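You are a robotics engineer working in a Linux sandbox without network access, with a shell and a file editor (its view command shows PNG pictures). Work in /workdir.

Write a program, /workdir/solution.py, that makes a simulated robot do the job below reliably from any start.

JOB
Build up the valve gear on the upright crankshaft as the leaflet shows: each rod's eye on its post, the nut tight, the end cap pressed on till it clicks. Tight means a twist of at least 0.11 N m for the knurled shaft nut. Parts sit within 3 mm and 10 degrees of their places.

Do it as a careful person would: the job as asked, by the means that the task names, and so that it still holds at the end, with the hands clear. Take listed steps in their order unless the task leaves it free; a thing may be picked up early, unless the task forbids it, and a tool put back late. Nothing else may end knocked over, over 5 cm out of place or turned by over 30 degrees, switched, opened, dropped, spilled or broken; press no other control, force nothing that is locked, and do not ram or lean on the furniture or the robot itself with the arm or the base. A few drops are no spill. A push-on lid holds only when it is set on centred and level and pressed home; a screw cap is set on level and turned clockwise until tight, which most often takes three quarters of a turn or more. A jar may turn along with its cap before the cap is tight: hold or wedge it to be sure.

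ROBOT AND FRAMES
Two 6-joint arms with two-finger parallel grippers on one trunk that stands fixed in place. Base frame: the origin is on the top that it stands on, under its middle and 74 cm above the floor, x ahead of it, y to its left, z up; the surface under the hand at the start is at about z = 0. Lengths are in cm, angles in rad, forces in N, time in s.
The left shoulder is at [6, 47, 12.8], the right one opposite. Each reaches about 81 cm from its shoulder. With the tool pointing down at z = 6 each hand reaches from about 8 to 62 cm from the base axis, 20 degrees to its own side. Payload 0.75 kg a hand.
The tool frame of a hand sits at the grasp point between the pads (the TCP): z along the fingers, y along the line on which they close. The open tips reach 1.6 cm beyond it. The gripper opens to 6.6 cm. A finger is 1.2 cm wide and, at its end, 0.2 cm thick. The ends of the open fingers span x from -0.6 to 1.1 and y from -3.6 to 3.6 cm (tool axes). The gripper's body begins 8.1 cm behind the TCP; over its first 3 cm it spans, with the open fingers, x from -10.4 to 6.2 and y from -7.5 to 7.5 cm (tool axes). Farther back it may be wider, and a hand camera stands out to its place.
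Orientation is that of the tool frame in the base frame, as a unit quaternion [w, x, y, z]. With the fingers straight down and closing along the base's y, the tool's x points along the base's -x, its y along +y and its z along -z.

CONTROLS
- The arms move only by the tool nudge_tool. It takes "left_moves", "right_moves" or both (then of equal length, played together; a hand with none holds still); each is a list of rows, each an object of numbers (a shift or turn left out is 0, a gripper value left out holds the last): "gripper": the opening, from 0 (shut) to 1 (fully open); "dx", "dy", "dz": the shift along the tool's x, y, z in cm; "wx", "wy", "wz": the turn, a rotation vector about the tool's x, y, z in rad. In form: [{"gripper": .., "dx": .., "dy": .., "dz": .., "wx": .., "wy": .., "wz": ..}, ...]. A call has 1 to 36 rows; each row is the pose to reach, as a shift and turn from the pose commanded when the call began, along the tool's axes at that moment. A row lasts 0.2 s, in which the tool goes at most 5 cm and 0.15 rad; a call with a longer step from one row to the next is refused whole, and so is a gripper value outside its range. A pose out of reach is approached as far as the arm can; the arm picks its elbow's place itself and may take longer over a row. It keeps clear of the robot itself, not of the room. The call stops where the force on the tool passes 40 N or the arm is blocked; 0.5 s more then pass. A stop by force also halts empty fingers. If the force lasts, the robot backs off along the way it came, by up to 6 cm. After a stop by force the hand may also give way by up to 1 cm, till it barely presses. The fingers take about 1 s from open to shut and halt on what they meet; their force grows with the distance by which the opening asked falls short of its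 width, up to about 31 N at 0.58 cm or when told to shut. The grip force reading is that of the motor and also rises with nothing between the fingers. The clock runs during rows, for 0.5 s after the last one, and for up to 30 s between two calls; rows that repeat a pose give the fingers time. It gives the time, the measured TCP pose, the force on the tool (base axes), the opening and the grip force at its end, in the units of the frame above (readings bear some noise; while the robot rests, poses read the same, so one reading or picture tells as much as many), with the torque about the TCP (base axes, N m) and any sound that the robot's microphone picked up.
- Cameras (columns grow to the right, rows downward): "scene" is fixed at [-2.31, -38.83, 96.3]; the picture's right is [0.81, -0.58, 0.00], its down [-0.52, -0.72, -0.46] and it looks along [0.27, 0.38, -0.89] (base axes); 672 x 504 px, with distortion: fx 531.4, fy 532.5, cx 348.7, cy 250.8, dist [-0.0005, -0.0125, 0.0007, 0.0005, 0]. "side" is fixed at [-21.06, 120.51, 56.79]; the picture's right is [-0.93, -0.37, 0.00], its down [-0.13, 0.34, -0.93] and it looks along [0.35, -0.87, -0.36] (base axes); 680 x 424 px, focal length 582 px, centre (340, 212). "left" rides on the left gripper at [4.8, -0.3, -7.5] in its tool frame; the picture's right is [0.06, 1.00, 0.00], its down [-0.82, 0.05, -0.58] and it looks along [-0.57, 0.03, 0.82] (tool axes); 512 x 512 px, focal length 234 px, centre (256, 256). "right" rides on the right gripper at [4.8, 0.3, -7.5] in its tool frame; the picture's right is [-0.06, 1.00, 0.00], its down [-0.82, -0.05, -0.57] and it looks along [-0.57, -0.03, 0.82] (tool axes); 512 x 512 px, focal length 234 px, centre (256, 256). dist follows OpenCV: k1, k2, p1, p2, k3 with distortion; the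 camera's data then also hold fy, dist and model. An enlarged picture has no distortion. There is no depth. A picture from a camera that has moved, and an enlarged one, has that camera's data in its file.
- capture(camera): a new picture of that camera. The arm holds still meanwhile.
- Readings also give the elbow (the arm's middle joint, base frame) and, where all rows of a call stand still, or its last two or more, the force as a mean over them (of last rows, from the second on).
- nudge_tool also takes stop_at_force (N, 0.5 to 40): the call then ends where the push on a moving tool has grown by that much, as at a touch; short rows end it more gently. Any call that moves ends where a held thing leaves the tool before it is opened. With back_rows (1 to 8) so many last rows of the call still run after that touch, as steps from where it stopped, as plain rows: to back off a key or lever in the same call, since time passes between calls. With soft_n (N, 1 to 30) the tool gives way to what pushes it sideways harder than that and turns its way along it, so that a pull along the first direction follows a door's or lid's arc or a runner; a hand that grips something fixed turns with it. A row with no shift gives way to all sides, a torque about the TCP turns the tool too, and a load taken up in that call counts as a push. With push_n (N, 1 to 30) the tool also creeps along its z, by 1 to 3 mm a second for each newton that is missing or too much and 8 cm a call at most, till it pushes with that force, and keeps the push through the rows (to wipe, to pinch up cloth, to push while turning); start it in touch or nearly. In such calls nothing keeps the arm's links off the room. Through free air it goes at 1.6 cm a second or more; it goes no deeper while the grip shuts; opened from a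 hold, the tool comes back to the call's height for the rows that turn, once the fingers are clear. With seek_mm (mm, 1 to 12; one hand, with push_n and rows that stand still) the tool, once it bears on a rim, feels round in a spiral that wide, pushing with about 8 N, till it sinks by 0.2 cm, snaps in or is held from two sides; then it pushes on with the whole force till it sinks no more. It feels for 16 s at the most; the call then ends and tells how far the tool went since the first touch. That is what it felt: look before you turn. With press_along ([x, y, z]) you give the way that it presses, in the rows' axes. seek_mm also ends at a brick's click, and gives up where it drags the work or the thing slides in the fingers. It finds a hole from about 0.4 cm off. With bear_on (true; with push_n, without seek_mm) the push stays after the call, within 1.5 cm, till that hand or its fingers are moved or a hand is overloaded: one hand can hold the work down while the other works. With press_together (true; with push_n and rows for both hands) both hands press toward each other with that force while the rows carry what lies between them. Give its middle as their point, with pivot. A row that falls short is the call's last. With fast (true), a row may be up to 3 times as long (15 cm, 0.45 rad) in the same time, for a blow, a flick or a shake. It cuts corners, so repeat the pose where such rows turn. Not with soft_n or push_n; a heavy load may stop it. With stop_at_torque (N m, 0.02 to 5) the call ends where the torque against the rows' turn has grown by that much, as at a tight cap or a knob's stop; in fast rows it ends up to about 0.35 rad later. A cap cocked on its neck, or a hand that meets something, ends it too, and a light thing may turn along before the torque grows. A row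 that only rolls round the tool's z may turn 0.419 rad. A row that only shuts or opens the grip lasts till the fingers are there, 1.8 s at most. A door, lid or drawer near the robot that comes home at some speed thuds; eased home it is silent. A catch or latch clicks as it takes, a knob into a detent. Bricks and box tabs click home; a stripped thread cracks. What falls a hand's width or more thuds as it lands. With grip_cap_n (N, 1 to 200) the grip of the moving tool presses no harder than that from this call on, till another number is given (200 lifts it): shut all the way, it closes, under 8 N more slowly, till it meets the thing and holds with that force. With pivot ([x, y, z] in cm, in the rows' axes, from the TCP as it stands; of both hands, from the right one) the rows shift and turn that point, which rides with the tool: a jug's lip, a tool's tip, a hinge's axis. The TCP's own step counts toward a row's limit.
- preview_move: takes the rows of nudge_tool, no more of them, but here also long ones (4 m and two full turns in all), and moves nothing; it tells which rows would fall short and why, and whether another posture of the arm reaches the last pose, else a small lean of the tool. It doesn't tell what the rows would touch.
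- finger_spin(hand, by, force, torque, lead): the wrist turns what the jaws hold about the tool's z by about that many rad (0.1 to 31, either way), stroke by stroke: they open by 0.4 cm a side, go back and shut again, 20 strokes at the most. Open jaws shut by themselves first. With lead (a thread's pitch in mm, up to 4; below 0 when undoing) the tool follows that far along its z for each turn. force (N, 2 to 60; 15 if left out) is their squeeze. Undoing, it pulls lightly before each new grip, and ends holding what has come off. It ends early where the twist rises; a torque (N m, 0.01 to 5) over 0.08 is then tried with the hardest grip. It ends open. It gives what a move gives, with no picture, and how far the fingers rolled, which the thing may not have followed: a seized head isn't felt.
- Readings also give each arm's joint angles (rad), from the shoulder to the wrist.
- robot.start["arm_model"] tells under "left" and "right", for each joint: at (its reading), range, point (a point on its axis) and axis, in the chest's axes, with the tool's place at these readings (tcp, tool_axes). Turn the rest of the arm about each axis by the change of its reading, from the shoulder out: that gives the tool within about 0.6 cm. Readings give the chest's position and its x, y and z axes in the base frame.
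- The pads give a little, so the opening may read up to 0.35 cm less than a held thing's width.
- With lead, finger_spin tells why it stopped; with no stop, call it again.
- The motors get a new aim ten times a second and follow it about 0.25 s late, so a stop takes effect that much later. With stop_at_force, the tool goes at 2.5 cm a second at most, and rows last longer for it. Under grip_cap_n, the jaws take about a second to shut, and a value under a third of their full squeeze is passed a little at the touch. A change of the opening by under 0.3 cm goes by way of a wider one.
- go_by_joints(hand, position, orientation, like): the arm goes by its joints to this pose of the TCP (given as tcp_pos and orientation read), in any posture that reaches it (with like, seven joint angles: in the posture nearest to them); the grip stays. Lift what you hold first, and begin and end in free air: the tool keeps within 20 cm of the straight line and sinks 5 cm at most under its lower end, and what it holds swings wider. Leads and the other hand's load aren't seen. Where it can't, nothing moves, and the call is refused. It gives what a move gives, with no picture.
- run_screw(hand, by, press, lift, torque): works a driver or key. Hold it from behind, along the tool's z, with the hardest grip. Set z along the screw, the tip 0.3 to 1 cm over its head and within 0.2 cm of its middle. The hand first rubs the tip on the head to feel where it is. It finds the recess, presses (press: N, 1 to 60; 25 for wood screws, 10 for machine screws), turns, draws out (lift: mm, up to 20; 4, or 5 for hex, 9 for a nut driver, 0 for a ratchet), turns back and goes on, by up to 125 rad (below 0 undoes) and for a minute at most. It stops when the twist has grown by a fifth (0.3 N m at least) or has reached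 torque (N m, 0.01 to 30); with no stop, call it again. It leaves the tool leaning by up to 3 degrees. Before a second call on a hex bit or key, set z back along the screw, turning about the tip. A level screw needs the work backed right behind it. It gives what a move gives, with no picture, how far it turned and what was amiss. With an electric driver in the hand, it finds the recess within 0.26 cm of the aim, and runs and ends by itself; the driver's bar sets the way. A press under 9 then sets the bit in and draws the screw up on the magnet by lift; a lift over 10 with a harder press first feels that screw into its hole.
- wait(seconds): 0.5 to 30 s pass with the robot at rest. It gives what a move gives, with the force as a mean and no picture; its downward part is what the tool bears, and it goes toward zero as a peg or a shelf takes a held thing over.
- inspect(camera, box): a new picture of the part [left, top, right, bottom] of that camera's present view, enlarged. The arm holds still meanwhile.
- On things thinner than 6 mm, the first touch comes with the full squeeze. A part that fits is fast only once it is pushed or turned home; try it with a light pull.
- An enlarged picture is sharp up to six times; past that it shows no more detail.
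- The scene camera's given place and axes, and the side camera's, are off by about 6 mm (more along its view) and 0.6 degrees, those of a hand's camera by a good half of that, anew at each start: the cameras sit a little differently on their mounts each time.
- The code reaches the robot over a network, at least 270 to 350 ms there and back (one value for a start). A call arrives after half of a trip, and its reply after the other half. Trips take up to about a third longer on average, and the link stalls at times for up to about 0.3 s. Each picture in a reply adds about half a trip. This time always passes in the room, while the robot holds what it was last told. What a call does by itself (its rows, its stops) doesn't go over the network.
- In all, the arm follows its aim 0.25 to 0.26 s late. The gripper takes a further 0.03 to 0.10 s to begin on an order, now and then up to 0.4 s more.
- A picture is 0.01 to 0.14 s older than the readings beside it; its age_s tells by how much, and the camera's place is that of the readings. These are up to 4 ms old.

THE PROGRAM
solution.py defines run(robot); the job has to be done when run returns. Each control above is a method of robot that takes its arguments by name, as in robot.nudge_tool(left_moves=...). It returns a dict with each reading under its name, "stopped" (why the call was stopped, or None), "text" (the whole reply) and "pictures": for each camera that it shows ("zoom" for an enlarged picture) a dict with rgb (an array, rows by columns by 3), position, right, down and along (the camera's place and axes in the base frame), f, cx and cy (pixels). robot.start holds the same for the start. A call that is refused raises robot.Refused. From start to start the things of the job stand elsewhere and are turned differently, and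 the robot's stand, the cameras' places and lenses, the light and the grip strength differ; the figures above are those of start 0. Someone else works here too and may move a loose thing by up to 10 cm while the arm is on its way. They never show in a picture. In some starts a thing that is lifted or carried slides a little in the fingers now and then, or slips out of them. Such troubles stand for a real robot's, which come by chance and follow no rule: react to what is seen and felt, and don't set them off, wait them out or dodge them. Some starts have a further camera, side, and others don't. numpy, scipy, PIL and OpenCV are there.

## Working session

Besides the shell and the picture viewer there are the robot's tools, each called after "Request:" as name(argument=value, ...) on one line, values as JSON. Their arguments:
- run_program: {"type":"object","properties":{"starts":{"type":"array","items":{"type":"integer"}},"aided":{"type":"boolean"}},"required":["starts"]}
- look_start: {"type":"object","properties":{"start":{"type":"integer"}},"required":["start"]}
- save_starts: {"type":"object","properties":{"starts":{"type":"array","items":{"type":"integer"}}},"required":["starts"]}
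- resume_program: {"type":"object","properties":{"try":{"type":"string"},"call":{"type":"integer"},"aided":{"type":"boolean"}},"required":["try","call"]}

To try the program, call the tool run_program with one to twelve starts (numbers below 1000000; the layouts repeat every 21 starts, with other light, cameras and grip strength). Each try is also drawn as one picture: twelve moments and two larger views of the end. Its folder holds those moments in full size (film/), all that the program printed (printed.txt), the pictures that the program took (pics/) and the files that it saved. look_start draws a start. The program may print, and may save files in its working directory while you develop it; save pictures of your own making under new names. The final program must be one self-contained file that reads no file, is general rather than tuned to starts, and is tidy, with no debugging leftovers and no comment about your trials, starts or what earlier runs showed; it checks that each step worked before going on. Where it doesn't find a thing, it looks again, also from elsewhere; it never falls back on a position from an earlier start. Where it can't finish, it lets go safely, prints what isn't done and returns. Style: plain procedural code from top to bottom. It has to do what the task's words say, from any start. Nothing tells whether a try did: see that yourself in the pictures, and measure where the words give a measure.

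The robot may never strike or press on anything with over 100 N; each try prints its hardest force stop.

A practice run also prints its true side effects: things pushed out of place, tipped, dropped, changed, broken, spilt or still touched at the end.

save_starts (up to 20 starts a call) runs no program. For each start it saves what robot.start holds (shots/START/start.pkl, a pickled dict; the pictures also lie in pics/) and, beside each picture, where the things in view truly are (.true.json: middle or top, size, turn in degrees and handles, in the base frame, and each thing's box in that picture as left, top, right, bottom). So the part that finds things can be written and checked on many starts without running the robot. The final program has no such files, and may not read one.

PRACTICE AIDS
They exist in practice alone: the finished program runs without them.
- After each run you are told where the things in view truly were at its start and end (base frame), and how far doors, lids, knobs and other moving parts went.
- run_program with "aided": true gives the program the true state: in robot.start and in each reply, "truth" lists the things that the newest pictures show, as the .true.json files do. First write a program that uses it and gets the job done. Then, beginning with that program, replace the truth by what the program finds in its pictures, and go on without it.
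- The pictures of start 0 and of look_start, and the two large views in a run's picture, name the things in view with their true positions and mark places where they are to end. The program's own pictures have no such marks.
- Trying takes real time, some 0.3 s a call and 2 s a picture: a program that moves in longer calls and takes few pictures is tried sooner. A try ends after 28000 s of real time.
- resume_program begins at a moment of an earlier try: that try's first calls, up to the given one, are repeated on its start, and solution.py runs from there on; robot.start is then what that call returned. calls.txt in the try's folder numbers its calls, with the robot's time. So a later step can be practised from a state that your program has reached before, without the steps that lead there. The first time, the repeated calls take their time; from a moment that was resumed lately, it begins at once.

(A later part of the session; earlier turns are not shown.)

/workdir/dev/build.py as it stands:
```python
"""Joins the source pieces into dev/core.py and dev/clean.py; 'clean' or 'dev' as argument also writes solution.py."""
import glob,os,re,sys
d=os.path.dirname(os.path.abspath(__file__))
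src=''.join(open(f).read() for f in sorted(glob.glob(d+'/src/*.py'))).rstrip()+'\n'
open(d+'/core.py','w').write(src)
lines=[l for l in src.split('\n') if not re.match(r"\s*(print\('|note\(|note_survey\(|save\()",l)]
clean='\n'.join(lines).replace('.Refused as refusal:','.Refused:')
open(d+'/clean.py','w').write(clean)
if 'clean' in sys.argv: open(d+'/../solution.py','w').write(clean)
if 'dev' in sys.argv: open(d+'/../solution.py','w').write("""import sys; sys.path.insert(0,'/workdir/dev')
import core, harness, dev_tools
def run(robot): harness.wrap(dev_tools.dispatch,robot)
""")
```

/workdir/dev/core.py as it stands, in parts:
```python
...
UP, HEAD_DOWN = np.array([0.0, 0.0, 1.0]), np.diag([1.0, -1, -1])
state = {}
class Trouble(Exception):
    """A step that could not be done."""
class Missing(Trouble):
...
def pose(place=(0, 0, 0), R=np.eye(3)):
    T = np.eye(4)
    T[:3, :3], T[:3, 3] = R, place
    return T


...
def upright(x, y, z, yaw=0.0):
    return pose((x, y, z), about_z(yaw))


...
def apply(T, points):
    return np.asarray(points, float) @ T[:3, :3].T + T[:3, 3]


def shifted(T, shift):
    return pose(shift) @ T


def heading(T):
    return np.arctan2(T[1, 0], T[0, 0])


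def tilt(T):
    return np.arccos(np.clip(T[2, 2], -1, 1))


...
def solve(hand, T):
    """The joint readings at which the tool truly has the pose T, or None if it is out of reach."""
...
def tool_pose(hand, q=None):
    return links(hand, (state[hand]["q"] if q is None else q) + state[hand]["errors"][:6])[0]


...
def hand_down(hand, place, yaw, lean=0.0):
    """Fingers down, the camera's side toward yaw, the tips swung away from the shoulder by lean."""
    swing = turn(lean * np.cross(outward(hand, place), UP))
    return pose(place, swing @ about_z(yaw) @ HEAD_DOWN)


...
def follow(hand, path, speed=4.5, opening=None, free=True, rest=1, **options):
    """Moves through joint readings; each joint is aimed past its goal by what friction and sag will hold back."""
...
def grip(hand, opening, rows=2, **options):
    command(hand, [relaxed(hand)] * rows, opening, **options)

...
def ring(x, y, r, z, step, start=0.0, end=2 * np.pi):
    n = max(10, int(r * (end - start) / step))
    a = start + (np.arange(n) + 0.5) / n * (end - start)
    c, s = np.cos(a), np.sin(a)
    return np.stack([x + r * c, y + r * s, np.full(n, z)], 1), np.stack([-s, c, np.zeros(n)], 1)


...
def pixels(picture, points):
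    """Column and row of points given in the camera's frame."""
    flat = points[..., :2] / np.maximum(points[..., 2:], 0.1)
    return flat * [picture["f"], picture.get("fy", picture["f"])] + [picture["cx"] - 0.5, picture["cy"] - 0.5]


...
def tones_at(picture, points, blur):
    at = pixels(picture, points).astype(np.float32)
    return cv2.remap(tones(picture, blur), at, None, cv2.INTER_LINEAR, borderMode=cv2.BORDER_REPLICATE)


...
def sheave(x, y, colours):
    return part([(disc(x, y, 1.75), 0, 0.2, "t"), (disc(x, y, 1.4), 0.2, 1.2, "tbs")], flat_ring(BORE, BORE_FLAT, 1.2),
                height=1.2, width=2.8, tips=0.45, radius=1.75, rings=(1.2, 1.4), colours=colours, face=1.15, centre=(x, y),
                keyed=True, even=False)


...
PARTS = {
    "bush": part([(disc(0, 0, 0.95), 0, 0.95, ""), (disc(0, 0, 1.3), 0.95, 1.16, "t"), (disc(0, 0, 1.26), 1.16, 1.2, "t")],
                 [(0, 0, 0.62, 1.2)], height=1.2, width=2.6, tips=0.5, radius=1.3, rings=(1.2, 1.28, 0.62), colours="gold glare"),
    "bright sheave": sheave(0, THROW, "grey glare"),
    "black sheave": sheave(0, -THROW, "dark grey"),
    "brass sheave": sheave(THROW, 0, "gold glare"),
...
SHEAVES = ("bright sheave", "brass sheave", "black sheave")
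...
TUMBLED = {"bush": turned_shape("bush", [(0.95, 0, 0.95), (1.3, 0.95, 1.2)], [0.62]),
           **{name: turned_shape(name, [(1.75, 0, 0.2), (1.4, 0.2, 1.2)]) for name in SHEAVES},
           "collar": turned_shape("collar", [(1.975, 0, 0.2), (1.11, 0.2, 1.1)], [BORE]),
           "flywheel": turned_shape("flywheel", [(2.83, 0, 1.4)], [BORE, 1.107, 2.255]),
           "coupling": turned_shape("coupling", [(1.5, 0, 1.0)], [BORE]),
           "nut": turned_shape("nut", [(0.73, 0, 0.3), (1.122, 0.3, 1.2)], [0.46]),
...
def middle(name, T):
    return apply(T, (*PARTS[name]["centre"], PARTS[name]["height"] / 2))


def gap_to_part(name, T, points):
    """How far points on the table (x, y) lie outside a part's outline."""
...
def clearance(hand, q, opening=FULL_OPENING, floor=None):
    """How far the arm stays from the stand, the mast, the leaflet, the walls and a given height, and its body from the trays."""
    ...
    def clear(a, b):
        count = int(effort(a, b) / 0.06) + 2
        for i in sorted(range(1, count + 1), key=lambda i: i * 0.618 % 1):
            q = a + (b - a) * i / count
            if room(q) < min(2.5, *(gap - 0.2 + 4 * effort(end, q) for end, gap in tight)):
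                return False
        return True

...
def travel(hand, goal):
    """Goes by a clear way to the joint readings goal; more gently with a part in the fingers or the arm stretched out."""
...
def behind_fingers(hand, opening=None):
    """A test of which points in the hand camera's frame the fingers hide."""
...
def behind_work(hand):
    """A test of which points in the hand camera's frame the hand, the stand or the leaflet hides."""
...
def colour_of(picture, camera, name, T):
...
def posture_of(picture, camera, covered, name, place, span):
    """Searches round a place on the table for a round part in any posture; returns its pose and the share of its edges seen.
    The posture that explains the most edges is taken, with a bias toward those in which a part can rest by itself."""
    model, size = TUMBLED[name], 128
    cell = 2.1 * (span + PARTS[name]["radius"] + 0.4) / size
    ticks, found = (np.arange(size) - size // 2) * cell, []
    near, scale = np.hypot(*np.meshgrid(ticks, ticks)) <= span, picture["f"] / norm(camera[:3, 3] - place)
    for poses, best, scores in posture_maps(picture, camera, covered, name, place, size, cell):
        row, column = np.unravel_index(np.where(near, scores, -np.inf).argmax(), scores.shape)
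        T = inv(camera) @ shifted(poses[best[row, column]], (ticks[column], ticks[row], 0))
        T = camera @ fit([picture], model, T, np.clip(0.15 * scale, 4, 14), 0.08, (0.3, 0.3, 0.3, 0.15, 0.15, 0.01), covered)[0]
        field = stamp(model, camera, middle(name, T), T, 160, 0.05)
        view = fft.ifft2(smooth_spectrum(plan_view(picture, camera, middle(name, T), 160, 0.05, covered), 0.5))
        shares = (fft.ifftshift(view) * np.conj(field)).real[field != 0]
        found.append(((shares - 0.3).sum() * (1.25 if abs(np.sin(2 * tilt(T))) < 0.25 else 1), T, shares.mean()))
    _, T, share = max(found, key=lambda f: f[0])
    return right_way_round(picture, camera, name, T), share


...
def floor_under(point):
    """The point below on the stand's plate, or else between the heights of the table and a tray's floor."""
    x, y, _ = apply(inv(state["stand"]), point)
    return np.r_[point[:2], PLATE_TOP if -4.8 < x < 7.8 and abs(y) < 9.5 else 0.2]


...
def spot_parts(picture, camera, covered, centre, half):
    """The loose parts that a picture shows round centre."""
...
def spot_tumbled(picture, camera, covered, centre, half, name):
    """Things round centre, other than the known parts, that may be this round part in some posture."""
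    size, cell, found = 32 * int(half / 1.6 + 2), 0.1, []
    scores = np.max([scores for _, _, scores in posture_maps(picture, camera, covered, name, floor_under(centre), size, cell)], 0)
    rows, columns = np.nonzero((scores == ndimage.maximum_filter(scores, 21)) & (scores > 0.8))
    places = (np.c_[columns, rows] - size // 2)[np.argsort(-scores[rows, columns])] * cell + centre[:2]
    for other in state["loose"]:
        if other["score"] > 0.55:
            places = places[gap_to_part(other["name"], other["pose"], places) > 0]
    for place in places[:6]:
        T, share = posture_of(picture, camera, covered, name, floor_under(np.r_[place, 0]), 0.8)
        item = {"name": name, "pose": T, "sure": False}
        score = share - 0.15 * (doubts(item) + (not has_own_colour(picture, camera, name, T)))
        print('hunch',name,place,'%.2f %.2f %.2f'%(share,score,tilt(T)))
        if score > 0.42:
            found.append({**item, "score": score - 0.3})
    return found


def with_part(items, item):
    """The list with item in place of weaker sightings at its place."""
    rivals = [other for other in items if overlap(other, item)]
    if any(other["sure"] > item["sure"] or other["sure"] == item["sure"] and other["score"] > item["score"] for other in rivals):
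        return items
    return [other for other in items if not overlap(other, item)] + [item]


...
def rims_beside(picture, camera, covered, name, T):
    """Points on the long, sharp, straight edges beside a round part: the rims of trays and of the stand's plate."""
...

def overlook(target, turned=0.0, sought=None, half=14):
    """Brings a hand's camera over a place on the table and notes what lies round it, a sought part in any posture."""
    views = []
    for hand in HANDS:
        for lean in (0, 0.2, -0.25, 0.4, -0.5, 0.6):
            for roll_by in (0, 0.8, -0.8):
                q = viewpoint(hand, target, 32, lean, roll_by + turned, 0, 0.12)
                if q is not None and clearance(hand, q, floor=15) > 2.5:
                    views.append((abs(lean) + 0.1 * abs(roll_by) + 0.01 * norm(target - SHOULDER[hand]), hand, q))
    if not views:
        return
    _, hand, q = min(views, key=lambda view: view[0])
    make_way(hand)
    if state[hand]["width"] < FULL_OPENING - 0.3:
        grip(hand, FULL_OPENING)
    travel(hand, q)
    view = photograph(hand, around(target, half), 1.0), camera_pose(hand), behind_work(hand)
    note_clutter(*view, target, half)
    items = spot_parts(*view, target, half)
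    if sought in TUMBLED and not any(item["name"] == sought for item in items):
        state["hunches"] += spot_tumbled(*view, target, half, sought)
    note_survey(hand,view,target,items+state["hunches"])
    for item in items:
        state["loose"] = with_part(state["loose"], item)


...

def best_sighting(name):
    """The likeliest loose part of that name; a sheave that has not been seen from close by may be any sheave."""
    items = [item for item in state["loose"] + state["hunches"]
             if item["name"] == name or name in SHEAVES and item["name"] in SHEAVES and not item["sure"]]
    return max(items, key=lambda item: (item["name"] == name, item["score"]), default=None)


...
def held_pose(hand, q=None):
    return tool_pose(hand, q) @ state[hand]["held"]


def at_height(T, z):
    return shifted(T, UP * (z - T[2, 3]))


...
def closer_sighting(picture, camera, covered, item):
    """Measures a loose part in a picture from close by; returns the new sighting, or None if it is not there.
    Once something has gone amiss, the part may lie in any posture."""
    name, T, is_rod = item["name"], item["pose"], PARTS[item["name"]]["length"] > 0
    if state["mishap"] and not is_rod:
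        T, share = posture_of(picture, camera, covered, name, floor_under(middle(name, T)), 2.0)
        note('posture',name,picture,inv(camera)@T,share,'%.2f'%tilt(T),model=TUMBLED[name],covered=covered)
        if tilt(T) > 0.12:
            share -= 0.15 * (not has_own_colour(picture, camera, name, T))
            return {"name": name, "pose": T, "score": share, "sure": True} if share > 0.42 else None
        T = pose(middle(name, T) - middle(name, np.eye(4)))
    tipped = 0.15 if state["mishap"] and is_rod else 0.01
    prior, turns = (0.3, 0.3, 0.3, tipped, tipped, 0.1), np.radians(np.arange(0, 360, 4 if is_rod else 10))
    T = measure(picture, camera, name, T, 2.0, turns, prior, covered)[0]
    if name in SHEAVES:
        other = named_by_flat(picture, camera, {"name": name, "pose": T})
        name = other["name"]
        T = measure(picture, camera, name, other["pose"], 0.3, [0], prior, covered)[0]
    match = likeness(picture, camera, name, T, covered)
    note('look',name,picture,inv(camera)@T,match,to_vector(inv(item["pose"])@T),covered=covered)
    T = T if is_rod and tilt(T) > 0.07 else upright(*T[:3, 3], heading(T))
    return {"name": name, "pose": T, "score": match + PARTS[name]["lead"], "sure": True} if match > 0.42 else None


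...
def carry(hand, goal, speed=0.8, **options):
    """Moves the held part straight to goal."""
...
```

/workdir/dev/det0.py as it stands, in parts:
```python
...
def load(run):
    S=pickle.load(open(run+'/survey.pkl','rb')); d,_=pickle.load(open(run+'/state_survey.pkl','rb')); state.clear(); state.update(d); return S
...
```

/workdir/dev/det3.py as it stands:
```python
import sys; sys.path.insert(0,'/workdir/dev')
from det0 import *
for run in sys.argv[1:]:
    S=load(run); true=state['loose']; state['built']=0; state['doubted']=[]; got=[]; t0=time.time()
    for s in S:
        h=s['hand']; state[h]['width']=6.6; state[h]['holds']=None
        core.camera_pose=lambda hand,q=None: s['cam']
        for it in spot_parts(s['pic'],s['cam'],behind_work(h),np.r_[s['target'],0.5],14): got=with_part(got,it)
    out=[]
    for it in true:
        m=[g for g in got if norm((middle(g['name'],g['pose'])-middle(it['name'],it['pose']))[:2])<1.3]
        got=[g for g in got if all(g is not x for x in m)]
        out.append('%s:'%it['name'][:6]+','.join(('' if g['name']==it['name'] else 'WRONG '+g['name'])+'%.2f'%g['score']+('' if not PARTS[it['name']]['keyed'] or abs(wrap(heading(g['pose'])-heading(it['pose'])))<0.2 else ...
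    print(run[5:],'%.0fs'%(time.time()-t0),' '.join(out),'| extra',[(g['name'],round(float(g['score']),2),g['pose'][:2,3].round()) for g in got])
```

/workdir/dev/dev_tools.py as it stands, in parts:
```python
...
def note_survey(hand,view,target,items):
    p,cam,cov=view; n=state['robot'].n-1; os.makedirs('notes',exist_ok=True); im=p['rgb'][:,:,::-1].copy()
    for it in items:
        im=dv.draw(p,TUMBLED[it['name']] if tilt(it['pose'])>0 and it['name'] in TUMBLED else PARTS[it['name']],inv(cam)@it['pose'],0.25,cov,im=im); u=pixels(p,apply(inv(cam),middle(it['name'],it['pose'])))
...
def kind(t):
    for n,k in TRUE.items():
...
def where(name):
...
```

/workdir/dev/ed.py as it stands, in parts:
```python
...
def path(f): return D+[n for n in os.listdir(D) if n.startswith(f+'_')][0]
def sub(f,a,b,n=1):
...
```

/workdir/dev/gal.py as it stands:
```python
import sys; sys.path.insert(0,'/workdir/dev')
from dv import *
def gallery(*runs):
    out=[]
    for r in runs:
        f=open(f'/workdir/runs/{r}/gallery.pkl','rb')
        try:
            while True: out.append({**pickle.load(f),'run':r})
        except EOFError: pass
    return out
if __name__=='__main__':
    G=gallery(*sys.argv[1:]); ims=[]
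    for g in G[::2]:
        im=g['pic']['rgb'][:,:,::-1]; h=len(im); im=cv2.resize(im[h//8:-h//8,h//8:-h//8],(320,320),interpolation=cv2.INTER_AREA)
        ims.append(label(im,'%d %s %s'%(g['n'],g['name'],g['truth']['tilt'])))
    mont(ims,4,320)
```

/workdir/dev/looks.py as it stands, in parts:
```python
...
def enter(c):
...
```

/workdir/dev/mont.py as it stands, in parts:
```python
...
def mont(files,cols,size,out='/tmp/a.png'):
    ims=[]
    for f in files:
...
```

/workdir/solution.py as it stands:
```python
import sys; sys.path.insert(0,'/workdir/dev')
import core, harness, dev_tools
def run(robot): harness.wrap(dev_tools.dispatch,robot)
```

```bash
cd /workdir; cat > /tmp/st.py <<'EOF'
import sys; sys.path.insert(0,'/workdir/dev')
from dv import *
import core, dev_tools
core.print=lambda *a,**k:0
def surveys(run):
    f=open(f'/workdir/runs/{run}/surveys.pkl','rb')
    try:
        while True: yield pickle.load(f)
    except EOFError: return
for run in ('019_start104','019_start109'):
    d,_=pickle.load(open(f"/workdir/runs/{run}/state_step0.pkl",'rb'))
    for s in surveys(run):
        if s['n']<60: continue
        state.clear(); state.update(d); state.update(doubted=[],hunches=[],mishap=True); h=s['hand']; state[h]['width']=6.6; state[h]['holds']=None
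        core.camera_pose=lambda hand,q=None: s['cam']
        ts=[t for t in s['truth'] if dev_tools.kind(t) in TUMBLED and abs(t.get('tilt') or 0)>8 and abs(np.array(t['centre'][:2])-s['target'][:2]).max()<13]
        if not ts: continue
        view=(dict(s['pic']),s['cam'],behind_work(h))
        t0=time.time(); items=spot_parts(*view,s['target'],14); t1=time.time()-t0
        state['loose']=items
        for t in ts:
            name=dev_tools.kind(t); t0=time.time()
            at=[(i['name'],round(float(i['score']),2)) for i in items if norm(middle(i['name'],i['pose'])[:2]-t['centre'][:2])<1.5]
            H=spot_tumbled(*view,s['target'],14,name)
            print(s['n'],name,t['tilt'],'upright-sightings',at,'hunches',[('%.2f'%i['score'],'%.1f'%norm(middle(name,i['pose'])[:2]-t['centre'][:2]),'%.0f'%np.degrees(tilt(i['pose']))) for i in H],'%.1f %.1f'%(t1,time.time()-t0),flush=True)
EOF
timeout 560 python3 /tmp/st.py
```

```text
71 bush 180 upright-sightings [('bush', 0.91)] hunches [('0.23', '10.8', '84'), ('0.24', '16.4', '116'), ('0.28', '7.5', '94'), ('0.23', '5.8', '93'), ('0.16', '4.0', '83')] 1.5 4.1
109 bush 180 upright-sightings [('bush', 0.7)] hunches [('0.29', '22.0', '80'), ('0.28', '11.7', '90'), ('0.31', '20.3', '82'), ('0.34', '16.1', '86'), ('0.33', '14.8', '86')] 1.0 3.9
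178 flywheel 15 upright-sightings [('flywheel', 0.96)] hunches [('0.15', '17.0', '62')] 1.4 5.5
223 flywheel 15 upright-sightings [('flywheel', 0.93)] hunches [('0.15', '6.6', '71')] 0.5 4.3
245 cap 90 upright-sightings [] hunches [('0.35', '0.4', '83')] 0.9 3.8
267 cap 90 upright-sightings [] hunches [('0.35', '0.4', '86')] 1.1 3.6
285 bush 180 upright-sightings [('cap', 0.77)] hunches [('0.34', '26.6', '113'), ('0.27', '9.5', '96'), ('0.26', '17.3', '104'), ('0.28', '9.0', '73'), ('0.22', '14.7', '67'), ('0.15', '26.6', '61')] 1.9 3.9
300 bush 180 upright-sightings [('bush', 0.59)] hunches [('0.21', '9.6', '89'), ('0.28', '16.1', '82'), ('0.31', '13.4', '83'), ('0.33', '12.5', '83'), ('0.31', '14.9', '83')] 2.6 3.8
329 brass sheave 21 upright-sightings [] hunches [('0.25', '0.3', '21'), ('0.35', '11.9', '84'), ('0.30', '10.0', '83'), ('0.26', '19.9', '56'), ('0.25', '13.6', '89')] 1.0 3.4
329 flywheel 15 upright-sightings [('flywheel', 0.82)] hunches [] 1.0 3.8
345 brass sheave 26 upright-sightings [('brass sheave', 0.65)] hunches [('0.22', '6.0', '89'), ('0.19', '16.2', '1'), ('0.30', '12.5', '85')] 1.3 3.3
345 flywheel 15 upright-sightings [('flywheel', 0.95)] hunches [('0.15', '5.1', '76'), ('0.23', '3.6', '88'), ('0.12', '6.4', '76')] 1.3 3.9
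345 coupling 134 upright-sightings [('black sheave', 0.56)] hunches [('0.26', '3.6', '94'), ('0.34', '4.6', '107'), ('0.21', '5.7', '83')] 1.3 3.0
373 flywheel 15 upright-sightings [('flywheel', 1.08)] hunches [('0.18', '5.5', '89'), ('0.14', '12.5', '89'), ('0.15', '10.7', '88')] 0.9 3.5
373 nut 180 upright-sightings [('nut', 0.89)] hunches [('0.15', '10.9', '14')] 0.9 3.8
401 brass sheave 26 upright-sightings [('brass sheave', 0.47)] hunches [('0.18', '0.5', '25'), ('0.17', '7.4', '78')] 2.8 3.5
401 coupling 134 upright-sightings [] hunches [('0.40', '0.4', '135'), ('0.27', '3.7', '120'), ('0.22', '5.5', '70')] 2.8 3.1
401 cap 90 upright-sightings [] hunches [('0.35', '16.0', '14'), ('0.38', '0.2', '83'), ('0.18', '24.4', '24')] 2.8 3.2
418 bush 180 upright-sightings [('nut', 0.55)] hunches [('0.22', '0.3', '180'), ('0.27', '9.5', '94'), ('0.30', '11.0', '94'), ('0.22', '17.1', '116'), ('0.20', '19.2', '116'), ('0.24', '23.6', '116')] 2.4 3.4
436 bush 180 upright-sightings [] hunches [('0.19', '26.2', '66')] 2.7 3.4
436 black sheave 180 upright-sightings [('black sheave', 0.47)] hunches [('0.26', '16.1', '87'), ('0.62', '0.3', '174'), ('0.35', '17.7', '117'), ('0.15', '14.6', '125'), ('0.24', '9.2', '79')] 2.7 3.5
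436 brass sheave 26 upright-sightings [] hunches [('0.47', '11.3', '174'), ('0.20', '6.1', '117'), ('0.21', '0.6', '149')] 2.7 3.5
436 coupling 134 upright-sightings [] hunches [('0.33', '0.4', '134'), ('0.25', '14.3', '141'), ('0.33', '4.4', '116')] 2.7 3.1
436 cap 90 upright-sightings [] hunches [('0.32', '0.4', '86'), ('0.14', '19.4', '90')] 2.7 3.2
110 bright sheave 180 upright-sightings [('bright sheave', 0.61)] hunches [('0.23', '17.1', '91')] 0.6 2.8
147 bright sheave 180 upright-sightings [('bright sheave', 0.53)] hunches [('0.61', '0.5', '179')] 0.8 3.0
207 brass sheave 180 upright-sightings [('bright sheave', 0.49)] hunches [('0.64', '0.6', '175'), ('0.15', '11.7', '95'), ('0.18', '12.7', '75')] 1.6 3.2
242 brass sheave 180 upright-sightings [('bush', 0.52)] hunches [('0.60', '0.3', '178'), ('0.12', '15.4', '76'), ('0.24', '22.9', '82'), ('0.19', '18.7', '92'), ('0.18', '20.7', '92')] 0.9 3.1
242 flywheel 180 upright-sightings [('flywheel', 1.15)] hunches [('0.16', '9.6', '79'), ('0.14', '6.6', '79')] 0.9 3.5
273 flywheel 180 upright-sightings [('flywheel', 1.1)] hunches [] 1.2 3.2
273 coupling 180 upright-sightings [('coupling', 0.66)] hunches [('0.16', '15.7', '123'), ('0.33', '9.8', '77')] 1.2 2.5
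303 bright sheave 180 upright-sightings [('bright sheave', 0.52)] hunches [('0.49', '0.6', '177'), ('0.22', '25.8', '83'), ('0.13', '19.0', '93'), ('0.13', '23.1', '93')] 1.5 3.0
303 brass sheave 180 upright-sightings [('brass sheave', 0.58)] hunches [('0.49', '13.2', '177'), ('0.20', '19.1', '102')] 1.5 2.9
303 flywheel 180 upright-sightings [('flywheel', 1.14)] hunches [('0.16', '5.8', '86'), ('0.12', '7.3', '87'), ('0.13', '6.6', '87'), ('0.14', '9.4', '86')] 1.5 3.5
303 nut 90 upright-sightings [] hunches [('0.22', '0.4', '81')] 1.5 3.4
333 cap 90 upright-sightings [] hunches [('0.23', '15.1', '22'), ('0.36', '0.6', '86')] 0.9 2.7
```

```bash
cd /workdir; grep -h "loose" runs/020_start*/out.txt | cut -c1-600; cat dev/ed.py; cat dev/stats.py
```

```text
[61] loose [('collar', 0.91), ('brass sheave', 0.78), ('flywheel', 1.0), ('nut', 0.94), ('coupling', 0.83), ('cap', 0.67), ('bush', 0.91), ('collar', 0.91), ('green rod', 0.68), ('bronze rod', 0.83), ('bright sheave', 0.78), ('bronze rod', 0.81), ('black sheave', 0.7)]
[58] loose [('coupling', 0.76), ('flywheel', 1.08), ('collar', 0.93), ('cap', 0.77), ('nut', 0.82), ('collar', 0.85), ('bush', 0.92), ('brass sheave', 0.71), ('green rod', 0.67), ('bright sheave', 0.73), ('black sheave', 0.82), ('bronze rod', 0.86), ('bronze rod', 0.8)]
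[60] loose [('nut', 0.79), ('brass sheave', 0.66), ('coupling', 0.83), ('flywheel', 1.07), ('cap', 0.67), ('collar', 0.88), ('collar', 0.91), ('bush', 0.84), ('green rod', 0.74), ('bright sheave', 0.87), ('bronze rod', 0.79), ('black sheave', 0.84), ('bronze rod', 0.81)]
[56] loose [('brass sheave', 0.78), ('nut', 0.95), ('coupling', 0.82), ('collar', 0.87), ('bush', 0.89), ('cap', 0.7), ('flywheel', 1.08), ('collar', 0.93), ('black sheave', 0.85), ('bronze rod', 0.83), ('bright sheave', 0.87), ('bronze rod', 0.87), ('green rod', 0.78)]
[58] loose [('collar', 1.0), ('coupling', 0.79), ('brass sheave', 0.81), ('flywheel', 1.17), ('collar', 0.95), ('nut', 0.93), ('cap', 0.67), ('black sheave', 0.72), ('bush', 0.77), ('green rod', 0.65), ('bright sheave', 0.84), ('bronze rod', 0.88), ('bronze rod', 0.77)]
[57] loose [('collar', 0.89), ('flywheel', 1.17), ('nut', 0.95), ('cap', 0.7), ('brass sheave', 0.83), ('black sheave', 0.71), ('bush', 0.93), ('green rod', 0.63), ('collar', 0.91), ('bright sheave', 0.91), ('coupling', 0.84), ('bronze rod', 0.89), ('bronze rod', 0.81)]
[55] loose [('cap', 0.71), ('collar', 0.98), ('nut', 0.95), ('flywheel', 1.0), ('coupling', 0.85), ('bush', 0.87), ('brass sheave', 0.71), ('collar', 0.91), ('bronze rod', 0.63), ('bright sheave', 0.68), ('bronze rod', 0.86), ('bright sheave', 0.88), ('green rod', 0.8)]
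[58] loose [('flywheel', 1.16), ('coupling', 0.84), ('bright sheave', 0.77), ('nut', 0.96), ('collar', 0.89), ('black sheave', 0.69), ('cap', 0.65), ('collar', 0.94), ('green rod', 0.69), ('bush', 0.93), ('bronze rod', 0.81), ('bronze rod', 0.83), ('bright sheave', 0.79)]
[59] loose [('flywheel', 1.16), ('cap', 0.71), ('coupling', 0.83), ('collar', 1.0), ('collar', 0.91), ('brass sheave', 0.77), ('bronze rod', 0.7), ('nut', 0.88), ('bronze rod', 0.77), ('bush', 0.9), ('bright sheave', 0.74), ('green rod', 0.76), ('bright sheave', 0.8)]
[58] loose [('flywheel', 1.17), ('nut', 0.94), ('cap', 0.76), ('coupling', 0.86), ('brass sheave', 0.68), ('collar', 0.93), ('black sheave', 0.65), ('collar', 0.96), ('bush', 0.92), ('bright sheave', 0.89), ('bronze rod', 0.87), ('bronze rod', 0.81), ('green rod', 0.76)]
import os
D='/workdir/dev/src/'
def path(f): return D+[n for n in os.listdir(D) if n.startswith(f+'_')][0]
def sub(f,a,b,n=1):
    f=path(f); s=open(f).read(); assert s.count(a)==n,(f,a,s.count(a)); open(f,'w').write(s.replace(a,b))
def span(f,a,b,new):
    f=path(f); s=open(f).read(); i=s.index(a); j=s.index(b,i) if b else len(s); open(f,'w').write(s[:i]+new+s[j:])
import sys,re,glob,numpy as np,collections
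np.set_printoptions(precision=2,suppress=True,linewidth=220)
runs=[r for a in sys.argv[1:] for r in sorted(glob.glob(f'/workdir/runs/{int(a):03d}_*'))]
vec=lambda s:np.array(s.split(),float)
sc=collections.defaultdict(list); pk=collections.defaultdict(list); off=collections.defaultdict(list)
for r in runs:
    t=open(r+'/out.txt').read(); st=[]; cur=collections.Counter()
    for l in t.split('\n'):
        m=re.match(r'\[\d+\] (stand|look|held|seat) ([a-z ]*?) ?(-?\d\.\d\d) \[([^\]]*)\]',l)
        if m:
            sc[m[1],m[2]].append(float(m[3])); off[m[1],m[2]].append(vec(m[4]))
            if m[1]=='stand': st.append(np.hypot(*vec(m[4])[:2]))
        m=re.match(r'\[\d+\] peck (\d+\.\d)',l)
        if m: cur[m[1]]+=1
        m=re.match(r'\[\d+\] DONE (\d+) (.*)',l)
        if m: pk[int(m[1]),m[2]].append('/'.join(map(str,cur.values()))); cur=collections.Counter()
    print(r[14:],'stand',np.array(st))
for k in sorted(sc):
    o=np.array(off[k]); print(k,len(sc[k]),'score min %.2f 10%% %.2f med %.2f'%tuple(np.percentile(sc[k],[0,10,50])),'' if k[0]=='look' else 'max off %s'%abs(o).max(0))
for k in sorted(pk): print(k,' '.join(pk[k]))
```

```bash
cd /workdir; cat > /tmp/e1.py <<'EOF'
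import sys; sys.path.insert(0,'/workdir/dev')
from ed import *
sub('g','''        shares = (fft.ifftshift(view) * np.conj(field)).real[field != 0]
        found.append(((shares - 0.3).sum() * (1.25 if abs(np.sin(2 * tilt(T))) < 0.25 else 1), T, shares.mean()))
''','''        shares, ways = (fft.ifftshift(view) * np.conj(field)).real[field != 0], field[field != 0]
        least = min(np.average(np.r_[shares, 0], weights=np.r_[abs(ways + way) ** 8, 1]) for way in (1, 1j, -1, -1j))
        found.append(((shares - 0.3).sum() * (1.25 if abs(np.sin(2 * tilt(T))) < 0.25 else 1), T, (shares.mean(), least)))
''')
EOF
cp -r dev/src /tmp/src_bak; python3 /tmp/e1.py; python3 dev/build.py
cat > /tmp/st2.py <<'EOF'
import sys; sys.path.insert(0,'/workdir/dev')
from gal import *
import core, dev_tools, looks
core.print=lambda *a,**k:0
rng=np.random.default_rng(0)
mode=sys.argv[1]
if mode=='true':
  for g in gallery('019_start104','019_start109'):
    t=g['truth']; d,_=pickle.load(open(f"/workdir/runs/{g['run']}/state_step0.pkl",'rb')); state.clear(); state.update(d); state[g['hand']]['width']=6.6
    cov=behind_fingers(g['hand']); place=np.r_[t['centre'][:2]+rng.uniform(-.7,.7,2),0.2]; pic=dict(g['pic'])
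    T,share=posture_of(pic,g['cam'],cov,g['name'],place,2.0)
    print('TRUE',g['n'],g['name'],t['tilt'],'got %.0f'%np.degrees(tilt(T)),np.array(share).round(2),colour_of(pic,g['cam'],g['name'],T),flush=True)
else:
  C=pickle.load(open('/tmp/looks.pkl','rb')); k=0
  for c in C:
    h,cam,cov=looks.enter(c); pic=dict(c['pic']); it=c['item']
    if it['name'] not in TUMBLED: continue
    rims=rims_beside(pic,cam,cov,it['name'],it['pose'])
    rims=rims[(gap_to_part(it['name'],it['pose'],rims[:,:2])>2.2)&(norm(rims[:,:2]-middle(it['name'],it['pose'])[:2],axis=1)<4.2)] if len(rims) else rims
    if not len(rims): continue
    p=rims[rng.integers(len(rims))]; name=['bush','cap','nut','coupling','brass sheave','collar'][k%6]; k+=1
    T,share=posture_of(pic,cam,cov,name,np.r_[p[:2],0.2],0.8)
    print('FALSE',c['run'][-11:],c['n'],name,'got %.0f'%np.degrees(tilt(T)),np.array(share).round(2),colour_of(pic,cam,name,T),flush=True)
    if k>47: break
EOF
(timeout 500 python3 /tmp/st2.py true > /tmp/true.txt 2>&1 &) ; timeout 500 python3 /tmp/st2.py false > /tmp/false.txt 2>&1; sleep 5; cat /tmp/true.txt /tmp/false.txt
```

```text
TRUE 75 bush 180 got 179 [0.84 0.82] gold
TRUE 77 bush 180 got 179 [0.82 0.78] gold
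TRUE 183 flywheel 15 got 16 [0.88 0.86] green
TRUE 186 flywheel 15 got 16 [0.85 0.8 ] green
TRUE 248 cap 90 got 87 [0.72 0.58] gold
TRUE 250 cap 90 got 67 [0.64 0.57] gold
TRUE 350 coupling 134 got 135 [0.71 0.51] dark
TRUE 353 coupling 134 got 135 [0.74 0.61] dark
TRUE 376 nut 180 got 179 [0.74 0.62] gold
TRUE 378 nut 180 got 179 [0.74 0.66] gold
TRUE 85 bush 0 got 2 [0.94 0.94] gold
TRUE 88 bush 0 got 3 [0.95 0.95] gold
TRUE 113 bright sheave 180 got 179 [0.86 0.82] grey
TRUE 116 bright sheave 180 got 178 [0.84 0.82] grey
TRUE 152 black sheave 0 got 1 [0.79 0.7 ] dark
TRUE 155 black sheave 0 got 0 [0.83 0.73] dark
TRUE 180 collar 0 got 1 [0.76 0.68] grey
TRUE 183 collar 0 got 1 [0.78 0.77] grey
TRUE 212 brass sheave 180 got 179 [0.88 0.84] gold
TRUE 215 brass sheave 180 got 179 [0.89 0.88] gold
TRUE 245 flywheel 180 got 1 [0.92 0.9 ] green
TRUE 248 flywheel 180 got 0 [0.91 0.9 ] green
TRUE 276 coupling 180 got 180 [0.82 0.79] grey
TRUE 279 coupling 180 got 180 [0.79 0.75] grey
TRUE 308 nut 90 got 85 [0.56 0.37] gold
TRUE 310 nut 90 got 89 [0.68 0.6 ] gold
TRUE 336 cap 90 got 83 [0.64 0.51] gold
TRUE 338 cap 90 got 87 [0.63 0.62] gold
FALSE /016_start1 85 bush got 75 [ 0.51 -0.29] grey
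FALSE /016_start1 232 cap got 77 [ 0.26 -0.09] grey
FALSE /016_start1 431 nut got 58 [ 0.19 -0.03] grey
FALSE /016_start1 587 coupling got 67 [ 0.36 -0.3 ] grey
FALSE /016_start2 165 brass sheave got 89 [ 0.47 -0.2 ] gold
FALSE /016_start3 81 collar got 86 [ 0.55 -0.16] gold
FALSE /016_start3 197 bush got 77 [ 0.54 -0.31] grey
FALSE /016_start3 206 cap got 54 [ 0.38 -0.16] dark
FALSE /016_start3 208 nut got 106 [ 0.26 -0.16] grey
FALSE /016_start3 210 coupling got 69 [ 0.36 -0.26] grey
FALSE /016_start3 212 brass sheave got 94 [ 0.44 -0.15] grey
FALSE /016_start3 214 collar got 71 [ 0.36 -0.11] grey
FALSE /016_start3 216 bush got 93 [ 0.47 -0.29] grey
FALSE /016_start3 218 cap got 70 [ 0.41 -0.19] dark
FALSE /016_start3 380 nut got 130 [ 0.2  -0.17] grey
FALSE /016_start3 423 coupling got 92 [ 0.4  -0.18] grey
FALSE /016_start5 437 brass sheave got 69 [ 0.46 -0.15] gold
FALSE /016_start5 641 collar got 87 [ 0.3 -0.1] grey
FALSE /016_start7 128 bush got 93 [ 0.53 -0.4 ] gold
FALSE 020_start11 174 cap got 106 [ 0.34 -0.4 ] gold
FALSE 020_start11 485 nut got 76 [ 0.31 -0.07] grey
FALSE 020_start11 630 coupling got 89 [ 0.31 -0.06] gold
FALSE 020_start11 634 brass sheave got 84 [ 0.28 -0.07] gold
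FALSE 020_start12 74 collar got 75 [ 0.21 -0.07] gold
FALSE 020_start12 144 bush got 96 [ 0.62 -0.31] gold
FALSE 020_start12 412 cap got 90 [ 0.39 -0.26] grey
FALSE 020_start12 414 nut got 101 [ 0.23 -0.15] gold
FALSE 020_start12 456 coupling got 50 [ 0.35 -0.09] grey
FALSE 020_start13 89 brass sheave got 67 [ 0.45 -0.38] gold
FALSE 020_start13 136 collar got 65 [ 0.34 -0.23] gold
FALSE 020_start13 375 bush got 93 [ 0.55 -0.05] grey
FALSE 020_start13 579 cap got 106 [ 0.41 -0.29] grey
FALSE 020_start15 127 nut got 125 [ 0.3  -0.13] gold
FALSE 020_start15 171 coupling got 113 [ 0.48 -0.13] gold
FALSE 020_start15 245 brass sheave got 108 [ 0.39 -0.23] grey
FALSE 020_start15 433 collar got 75 [ 0.33 -0.12] gold
FALSE 020_start15 562 bush got 96 [ 0.37 -0.2 ] grey
FALSE 020_start15 567 cap got 79 [ 0.31 -0.38] gold
FALSE 020_start15 579 nut got 83 [0.32 0.  ] gold
FALSE 020_start15 586 coupling got 107 [ 0.36 -0.13] gold
FALSE 020_start15 589 brass sheave got 88 [ 0.46 -0.17] gold
FALSE 020_start15 597 collar got 84 [0.39 0.12] grey
FALSE 020_start16 84 bush got 112 [ 0.37 -0.22] gold
FALSE 020_start17 422 cap got 109 [ 0.36 -0.22] dark
FALSE 020_start17 424 nut got 14 [ 0.22 -0.02] grey
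FALSE 020_start19 84 coupling got 114 [ 0.41 -0.11] gold
FALSE 020_start19 261 brass sheave got 58 [ 0.45 -0.04] grey
FALSE 020_start19 420 collar got 72 [ 0.47 -0.16] grey
```

```bash
cd /workdir; cat > /tmp/e1.py <<'EOF'
import sys; sys.path.insert(0,'/workdir/dev')
from ed import *
sub('g','''        found.append(((shares - 0.3).sum() * (1.25 if abs(np.sin(2 * tilt(T))) < 0.25 else 1), T, (shares.mean(), least)))
''','''        explained = (shares - 0.3).sum() * (1.25 if abs(np.sin(2 * tilt(T))) < 0.25 else 1)
        found.append((explained if least > 0.15 else least - 1000, T, least))
''')
sub('g','''    """Searches round a place on the table for a round part in any posture; returns its pose and the share of its edges seen.
    The posture that explains the most edges is taken, with a bias toward those in which a part can rest by itself."""
''','''    """Searches round a place on the table for a round part in any posture. Takes the one that explains the most edges, with a
    bias toward those in which a part rests by itself; returns it and the share of its edges seen in their weakest direction."""
''')
sub('g','''    rows, columns = np.nonzero((scores == ndimage.maximum_filter(scores, 21)) & (scores > 0.8))
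''','''    rows, columns = np.nonzero((scores == ndimage.maximum_filter(scores, 21)) & (scores > 0.8))
    aside = np.rint(ring(0, 0, (PARTS[name]["radius"] + 0.8) / cell, 0, 1)[0]).astype(int)
    scores[rows, columns] -= 0.7 * scores[(rows[:, None] + aside[:, 1]) % size, (columns[:, None] + aside[:, 0]) % size].max(1)
''')
sub('g','''        if score > 0.42:
            found.append({**item, "score": score - 0.3})
''','''        if score > 0.17:
            found.append({**item, "score": score / 2})
''')
sub('h','''"score": share, "sure": True} if share > 0.42 else None''','''"score": share + 0.2, "sure": True} if share > 0.25 else None''')
EOF
python3 /tmp/e1.py; python3 dev/build.py; timeout 560 python3 /tmp/st.py
```

```text
71 bush 180 upright-sightings [('bush', 0.91)] hunches [] 1.0 3.3
109 bush 180 upright-sightings [('bush', 0.7)] hunches [] 0.9 3.1
178 flywheel 15 upright-sightings [('flywheel', 0.96)] hunches [] 0.9 3.6
223 flywheel 15 upright-sightings [('flywheel', 0.93)] hunches [('0.13', '11.2', '76')] 0.4 3.7
245 cap 90 upright-sightings [] hunches [('0.28', '0.4', '83')] 0.8 3.2
267 cap 90 upright-sightings [] hunches [('0.30', '0.4', '86'), ('0.10', '17.0', '89')] 0.8 3.0
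285 bush 180 upright-sightings [('cap', 0.77)] hunches [] 2.0 4.3
300 bush 180 upright-sightings [('bush', 0.59)] hunches [('0.12', '19.6', '147')] 2.1 3.3
329 brass sheave 21 upright-sightings [] hunches [('0.22', '0.3', '21')] 0.9 3.1
329 flywheel 15 upright-sightings [('flywheel', 0.82)] hunches [] 0.9 3.4
345 brass sheave 26 upright-sightings [('brass sheave', 0.65)] hunches [('0.19', '16.2', '1')] 1.3 4.3
345 flywheel 15 upright-sightings [('flywheel', 0.95)] hunches [('0.11', '6.8', '85'), ('0.12', '8.4', '82')] 1.3 6.1
345 coupling 134 upright-sightings [('black sheave', 0.56)] hunches [('0.15', '17.7', '40'), ('0.11', '4.9', '89'), ('0.15', '5.7', '83')] 1.3 3.1
373 flywheel 15 upright-sightings [('flywheel', 1.08)] hunches [('0.09', '5.5', '89')] 1.1 4.4
373 nut 180 upright-sightings [('nut', 0.89)] hunches [('0.15', '10.9', '14')] 1.1 5.6
401 brass sheave 26 upright-sightings [('brass sheave', 0.47)] hunches [('0.09', '23.1', '75'), ('0.18', '0.5', '25')] 3.4 4.1
401 coupling 134 upright-sightings [] hunches [('0.31', '0.4', '135'), ('0.14', '2.7', '17')] 3.4 3.1
401 cap 90 upright-sightings [] hunches [('0.23', '16.0', '14'), ('0.25', '0.2', '83'), ('0.12', '24.4', '24')] 3.4 4.7
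418 bush 180 upright-sightings [('nut', 0.55)] hunches [('0.18', '0.3', '180'), ('0.09', '8.0', '49')] 2.3 3.6
436 bush 180 upright-sightings [] hunches [('0.13', '22.0', '103'), ('0.14', '23.8', '118'), ('0.19', '22.2', '19')] 3.6 4.6
436 black sheave 180 upright-sightings [('black sheave', 0.47)] hunches [('0.43', '0.3', '174'), ('0.24', '16.1', '87'), ('0.11', '11.8', '66'), ('0.12', '10.3', '133'), ('0.10', '6.5', '139')] 3.6 3.5
436 brass sheave 26 upright-sightings [] hunches [('0.36', '11.3', '174'), ('0.17', '4.8', '87')] 3.6 3.6
436 coupling 134 upright-sightings [] hunches [('0.25', '0.4', '134'), ('0.26', '14.3', '141'), ('0.11', '3.6', '33'), ('0.13', '5.5', '67')] 3.6 3.9
436 cap 90 upright-sightings [] hunches [('0.21', '0.4', '86'), ('0.15', '28.9', '43'), ('0.16', '24.6', '7')] 3.6 3.5
110 bright sheave 180 upright-sightings [('bright sheave', 0.61)] hunches [] 0.6 3.6
147 bright sheave 180 upright-sightings [('bright sheave', 0.53)] hunches [('0.45', '0.5', '179')] 0.9 3.3
207 brass sheave 180 upright-sightings [('bright sheave', 0.49)] hunches [('0.45', '0.6', '175')] 2.2 3.7
242 brass sheave 180 upright-sightings [('bush', 0.52)] hunches [('0.44', '0.3', '178')] 1.0 3.2
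242 flywheel 180 upright-sightings [('flywheel', 1.15)] hunches [('0.11', '6.6', '73'), ('0.10', '6.3', '74')] 1.0 4.1
273 flywheel 180 upright-sightings [('flywheel', 1.1)] hunches [] 1.2 3.6
273 coupling 180 upright-sightings [('coupling', 0.66)] hunches [('0.21', '15.7', '123')] 1.2 2.7
303 bright sheave 180 upright-sightings [('bright sheave', 0.52)] hunches [('0.36', '0.6', '177'), ('0.12', '14.2', '96')] 1.6 3.6
303 brass sheave 180 upright-sightings [('brass sheave', 0.58)] hunches [('0.36', '13.2', '177')] 1.6 4.3
303 flywheel 180 upright-sightings [('flywheel', 1.14)] hunches [('0.19', '11.8', '89')] 1.6 5.0
303 nut 90 upright-sightings [] hunches [('0.18', '0.4', '81'), ('0.09', '12.8', '20')] 1.6 4.3
333 cap 90 upright-sightings [] hunches [('0.19', '15.1', '22'), ('0.29', '0.6', '86')] 1.2 3.0
```

```bash
cd /workdir; cat > /tmp/e1.py <<'EOF'
import sys; sys.path.insert(0,'/workdir/dev')
from ed import *
sub('g','if score > 0.17:','if score > 0.27:')
sub('g','''    items = spot_parts(*view, target, half)
    if sought in TUMBLED and not any(item["name"] == sought for item in items):
        state["hunches"] += spot_tumbled(*view, target, half, sought)
    note_survey(hand,view,target,items+state["hunches"])
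    for item in items:
        state["loose"] = with_part(state["loose"], item)
''','''    items = [item for item in spot_parts(*view, target, half) if sought is None or may_be(item, sought)]
    for item in items:
        state["loose"] = with_part(state["loose"], item)
    if sought in TUMBLED and not any(item["name"] == sought and item["score"] > 0.6 for item in state["loose"]):
        state["hunches"] += spot_tumbled(*view, target, half, sought)
    note_survey(hand,view,target,items+state["hunches"])
''')
sub('g','''def best_sighting(name):
    """The likeliest loose part of that name; a sheave that has not been seen from close by may be any sheave."""
    items = [item for item in state["loose"] + state["hunches"]
             if item["name"] == name or name in SHEAVES and item["name"] in SHEAVES and not item["sure"]]
    return max(''','''def best_sighting(name):
    items = [item for item in state["loose"] + state["hunches"] if may_be(item, name)]
    return max(''')
sub('g','''def overlook(target,''','''def may_be(item, name):
    """A sheave that has not been seen from close by may be any sheave."""
    return item["name"] == name or name in SHEAVES and item["name"] in SHEAVES and not item["sure"]


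def overlook(target,''')
sub('g','notes what lies round it, a sought part in any posture."""','notes what lies round it, or one sought part in any posture."""')
EOF
python3 /tmp/e1.py; python3 dev/build.py; python3 dev/undef.py; ls runs/*/survey.pkl
```

```text
undefined {'save', 'note_survey', 'note'} unused {'run', '_'}
runs/012_start0/survey.pkl
runs/012_start10/survey.pkl
runs/012_start12/survey.pkl
runs/012_start14/survey.pkl
runs/012_start18/survey.pkl
runs/012_start4/survey.pkl
runs/014_start0/survey.pkl
runs/014_start10/survey.pkl
```

```bash
cd /workdir; cat > /tmp/pin.py <<'EOF'
import sys; sys.path.insert(0,'/workdir/dev')
from gal import *
import core, dev_tools, looks
core.print=lambda *a,**k:0
def warm(picture,camera,T):
    other=T@pose(UP*1.0,HEAD_DOWN)
    facing,away=sorted((T,other),key=lambda T:-T[:3,2]@(camera[:3,3]-middle('coupling',T)))
    r,_,b=tones_at(picture,apply(inv(camera)@facing,ring(0,0,1.225,1.0,0.05)[0])[None],1.4)[0].T
    w=np.log(r/b); return np.percentile(w,96)-np.median(w)
ims=[]
for g in gallery('019_start104','019_start109'):
    if g['name']!='coupling': continue
    t=g['truth']; d,_=pickle.load(open(f"/workdir/runs/{g['run']}/state_step0.pkl",'rb')); state.clear(); state.update(d); state[g['hand']]['width']=6.6
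    pic=dict(g['pic']); T,share=posture_of(pic,g['cam'],behind_fingers(g['hand']),g['name'],np.r_[t['centre'][:2],0.2],2.0)
    print('TUMBLED',t['tilt'],'got %.0f'%np.degrees(tilt(T)),'%.2f'%warm(pic,g['cam'],T))
    im=pic['rgb'][:,:,::-1]; u=pixels(pic,apply(inv(g['cam']),middle('coupling',T))).astype(int); ims.append(im[max(u[1]-130,0):u[1]+130,max(u[0]-130,0):u[0]+130].copy())
for c in pickle.load(open('/tmp/looks.pkl','rb')):
    if c['item']['name']!='coupling': continue
    h,cam,cov=looks.enter(c); pic=dict(c['pic'])
    T,share=posture_of(pic,cam,cov,'coupling',floor_under(middle('coupling',c['item']['pose'])),2.0)
    print('UPRIGHT',c['run'][-11:],'got %.0f'%np.degrees(tilt(T)),'%.2f %.2f'%(share,warm(pic,cam,T)))
    im=pic['rgb'][:,:,::-1]; u=pixels(pic,apply(inv(cam),middle('coupling',T))).astype(int); ims.append(im[max(u[1]-130,0):u[1]+130,max(u[0]-130,0):u[0]+130].copy())
mont([cv2.resize(i,(260,260)) for i in ims[:18]],6,260)
EOF
timeout 500 python3 /tmp/pin.py
```

```text
TUMBLED 134 got 135 0.04
TUMBLED 134 got 135 0.03
TUMBLED 180 got 180 0.01
TUMBLED 180 got 180 0.00
UPRIGHT /016_start1 got 0 0.65 0.62
UPRIGHT /016_start1 got 0 0.81 0.66
UPRIGHT /016_start1 got 0 0.86 0.65
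UPRIGHT /016_start2 got 2 0.83 0.67
UPRIGHT /016_start2 got 3 0.79 0.63
UPRIGHT /016_start2 got 3 0.82 0.66
UPRIGHT /016_start2 got 3 0.83 0.70
UPRIGHT /016_start2 got 0 0.82 0.67
UPRIGHT /016_start3 got 0 0.72 0.68
UPRIGHT /016_start3 got 0 0.82 0.62
UPRIGHT /016_start3 got 0 0.83 0.63
UPRIGHT /016_start5 got 0 0.81 0.64
UPRIGHT /016_start5 got 1 0.79 0.65
UPRIGHT /016_start5 got 1 0.79 0.65
UPRIGHT /016_start7 got 1 0.78 0.59
UPRIGHT /016_start7 got 0 0.65 0.61
UPRIGHT /016_start8 got 0 0.82 0.73
UPRIGHT /016_start8 got 0 0.81 0.62
UPRIGHT 020_start11 got 0 0.80 0.67
UPRIGHT 020_start11 got 0 0.84 0.65
UPRIGHT 020_start12 got 0 0.65 0.43
UPRIGHT 020_start12 got 0 0.68 0.68
UPRIGHT 020_start12 got 0 0.82 0.65
UPRIGHT 020_start12 got 0 0.80 0.67
UPRIGHT 020_start13 got 1 0.61 0.71
UPRIGHT 020_start13 got 0 0.81 0.67
UPRIGHT 020_start13 got 0 0.83 0.63
UPRIGHT 020_start15 got 0 0.80 0.64
UPRIGHT 020_start15 got 0 0.77 0.65
UPRIGHT 020_start15 got 0 0.81 0.66
UPRIGHT 020_start16 got 0 0.76 0.66
UPRIGHT 020_start16 got 0 0.58 0.57
UPRIGHT 020_start16 got 0 0.68 0.62
UPRIGHT 020_start17 got 0 0.83 0.42
UPRIGHT 020_start17 got 0 0.83 0.62
UPRIGHT 020_start19 got 0 0.75 0.66
UPRIGHT 020_start19 got 1 0.81 0.65
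UPRIGHT 020_start20 got 1 0.81 0.68
UPRIGHT 020_start20 got 0 0.82 0.63
UPRIGHT 020_start20 got 0 0.83 0.66
UPRIGHT /020_start6 got 0 0.80 0.70
UPRIGHT /020_start6 got 0 0.72 0.44
UPRIGHT /020_start6 got 0 0.80 0.63
UPRIGHT /020_start6 got 0 0.76 0.63
```

```bash
cd /workdir; timeout 300 python3 dev/det3.py runs/012_start0 runs/012_start12 runs/012_start18 2>&1 | cut -c1-330
cat > dev/experiments.py <<'EOF'
"""Development only: practice set-ups in which the hand lets a part go, so that the recovery can be practised."""
import core, numpy as np, dev_tools
from core import *
def let_fall(hand,q):
    name=state[hand]['holds']
    try: follow(hand,[q],1.0,opening=min(PARTS[name]['width']+0.25,6.6))
    except Trouble as e: print(e)
    grip(hand,min(PARTS[name]['width']+0.8,6.6),3); grip(hand,0,6)
    print('DROP',name,held_pose(hand)[:3,3],core.where(name))
    raise Trouble('practice drop')
def practice(on_way,at_stud,seed,skip=()):
    def run(robot):
        rng=np.random.default_rng(seed); done=set(skip); bring,edge=core.bring_over_stud,core.pass_edge
        def bring_(hand,index):
            if index not in done and rng.random()<on_way:
                done.add(index); a=tool_pose(hand); t=rng.uniform(0,0.9)
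                for _ in range(60):
                    p=a[:3,3]+t*(state['stand'][:3,3]-a[:3,3])+rng.normal(0,2,3); p[2]=rng.uniform(10,23)
                    q=solve(hand,hand_down(hand,p,heading(a),rng.choice([-1,1])*rng.uniform(0.1,0.6)))
                    if q is not None and clearance(hand,q)>3: break
                    t*=0.95
                else: return bring(hand,index)
                state['carrier']=hand,state[hand]['held']; travel(hand,q)
                b=solve(hand,shifted(tool_pose(hand),np.r_[rng.normal(0,1.2,2),1]))
                let_fall(hand,q if b is None else b)
            return bring(hand,index)
        def edge_(hand,seat,z,through,tolerance):
            index=state['built']
            if index not in done and rng.random()<at_stud:
                done.add(index); a=rng.uniform(0,6.3)
                off=np.r_[np.cos(a),np.sin(a),0]*(rng.uniform(0,0.5) if z>19 else 0.05)
                carry(hand,shifted(at_height(seat,z+rng.uniform(0.4,1.5)),off)@upright(0,0,0,rng.normal(0,0.15) if z>15 else 0))
                let_fall(hand,state[hand]['q'])
            return edge(hand,seat,z,through,tolerance)
        core.bring_over_stud,core.pass_edge=bring_,edge_
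        core.run(robot)
    return run
PLAN={**{n:practice(1,0,n) for n in range(200,300)},**{n:practice(0,0.7,n) for n in range(300,400)}}
EOF
python3 dev/build.py dev
```

```text
012_start0 13s bush:0.89 bright:0.78 bronze:0.67 black :0.85 bronze:0.84 collar:0.94 brass :0.73 green :0.78 collar:0.92 flywhe:1.15 coupli:0.82 nut:0.94 cap:0.75 | extra []
012_start12 9s bush:0.92 bright:0.73 bronze:0.88 black :0.81@ bronze:0.82 collar:0.91 brass :0.74 green :0.68 collar:0.88 flywhe:1.08 coupli:0.78 nut:0.83 cap:0.76 | extra []
012_start18 11s bush:0.92 bright:0.71 bronze:0.69 black :0.75@ bronze:0.89 collar:0.92 brass :WRONG bright sheave0.80@ green :0.79 collar:0.93 flywhe:1.16 coupli:0.85 nut:0.93 cap:0.54 | extra []
```

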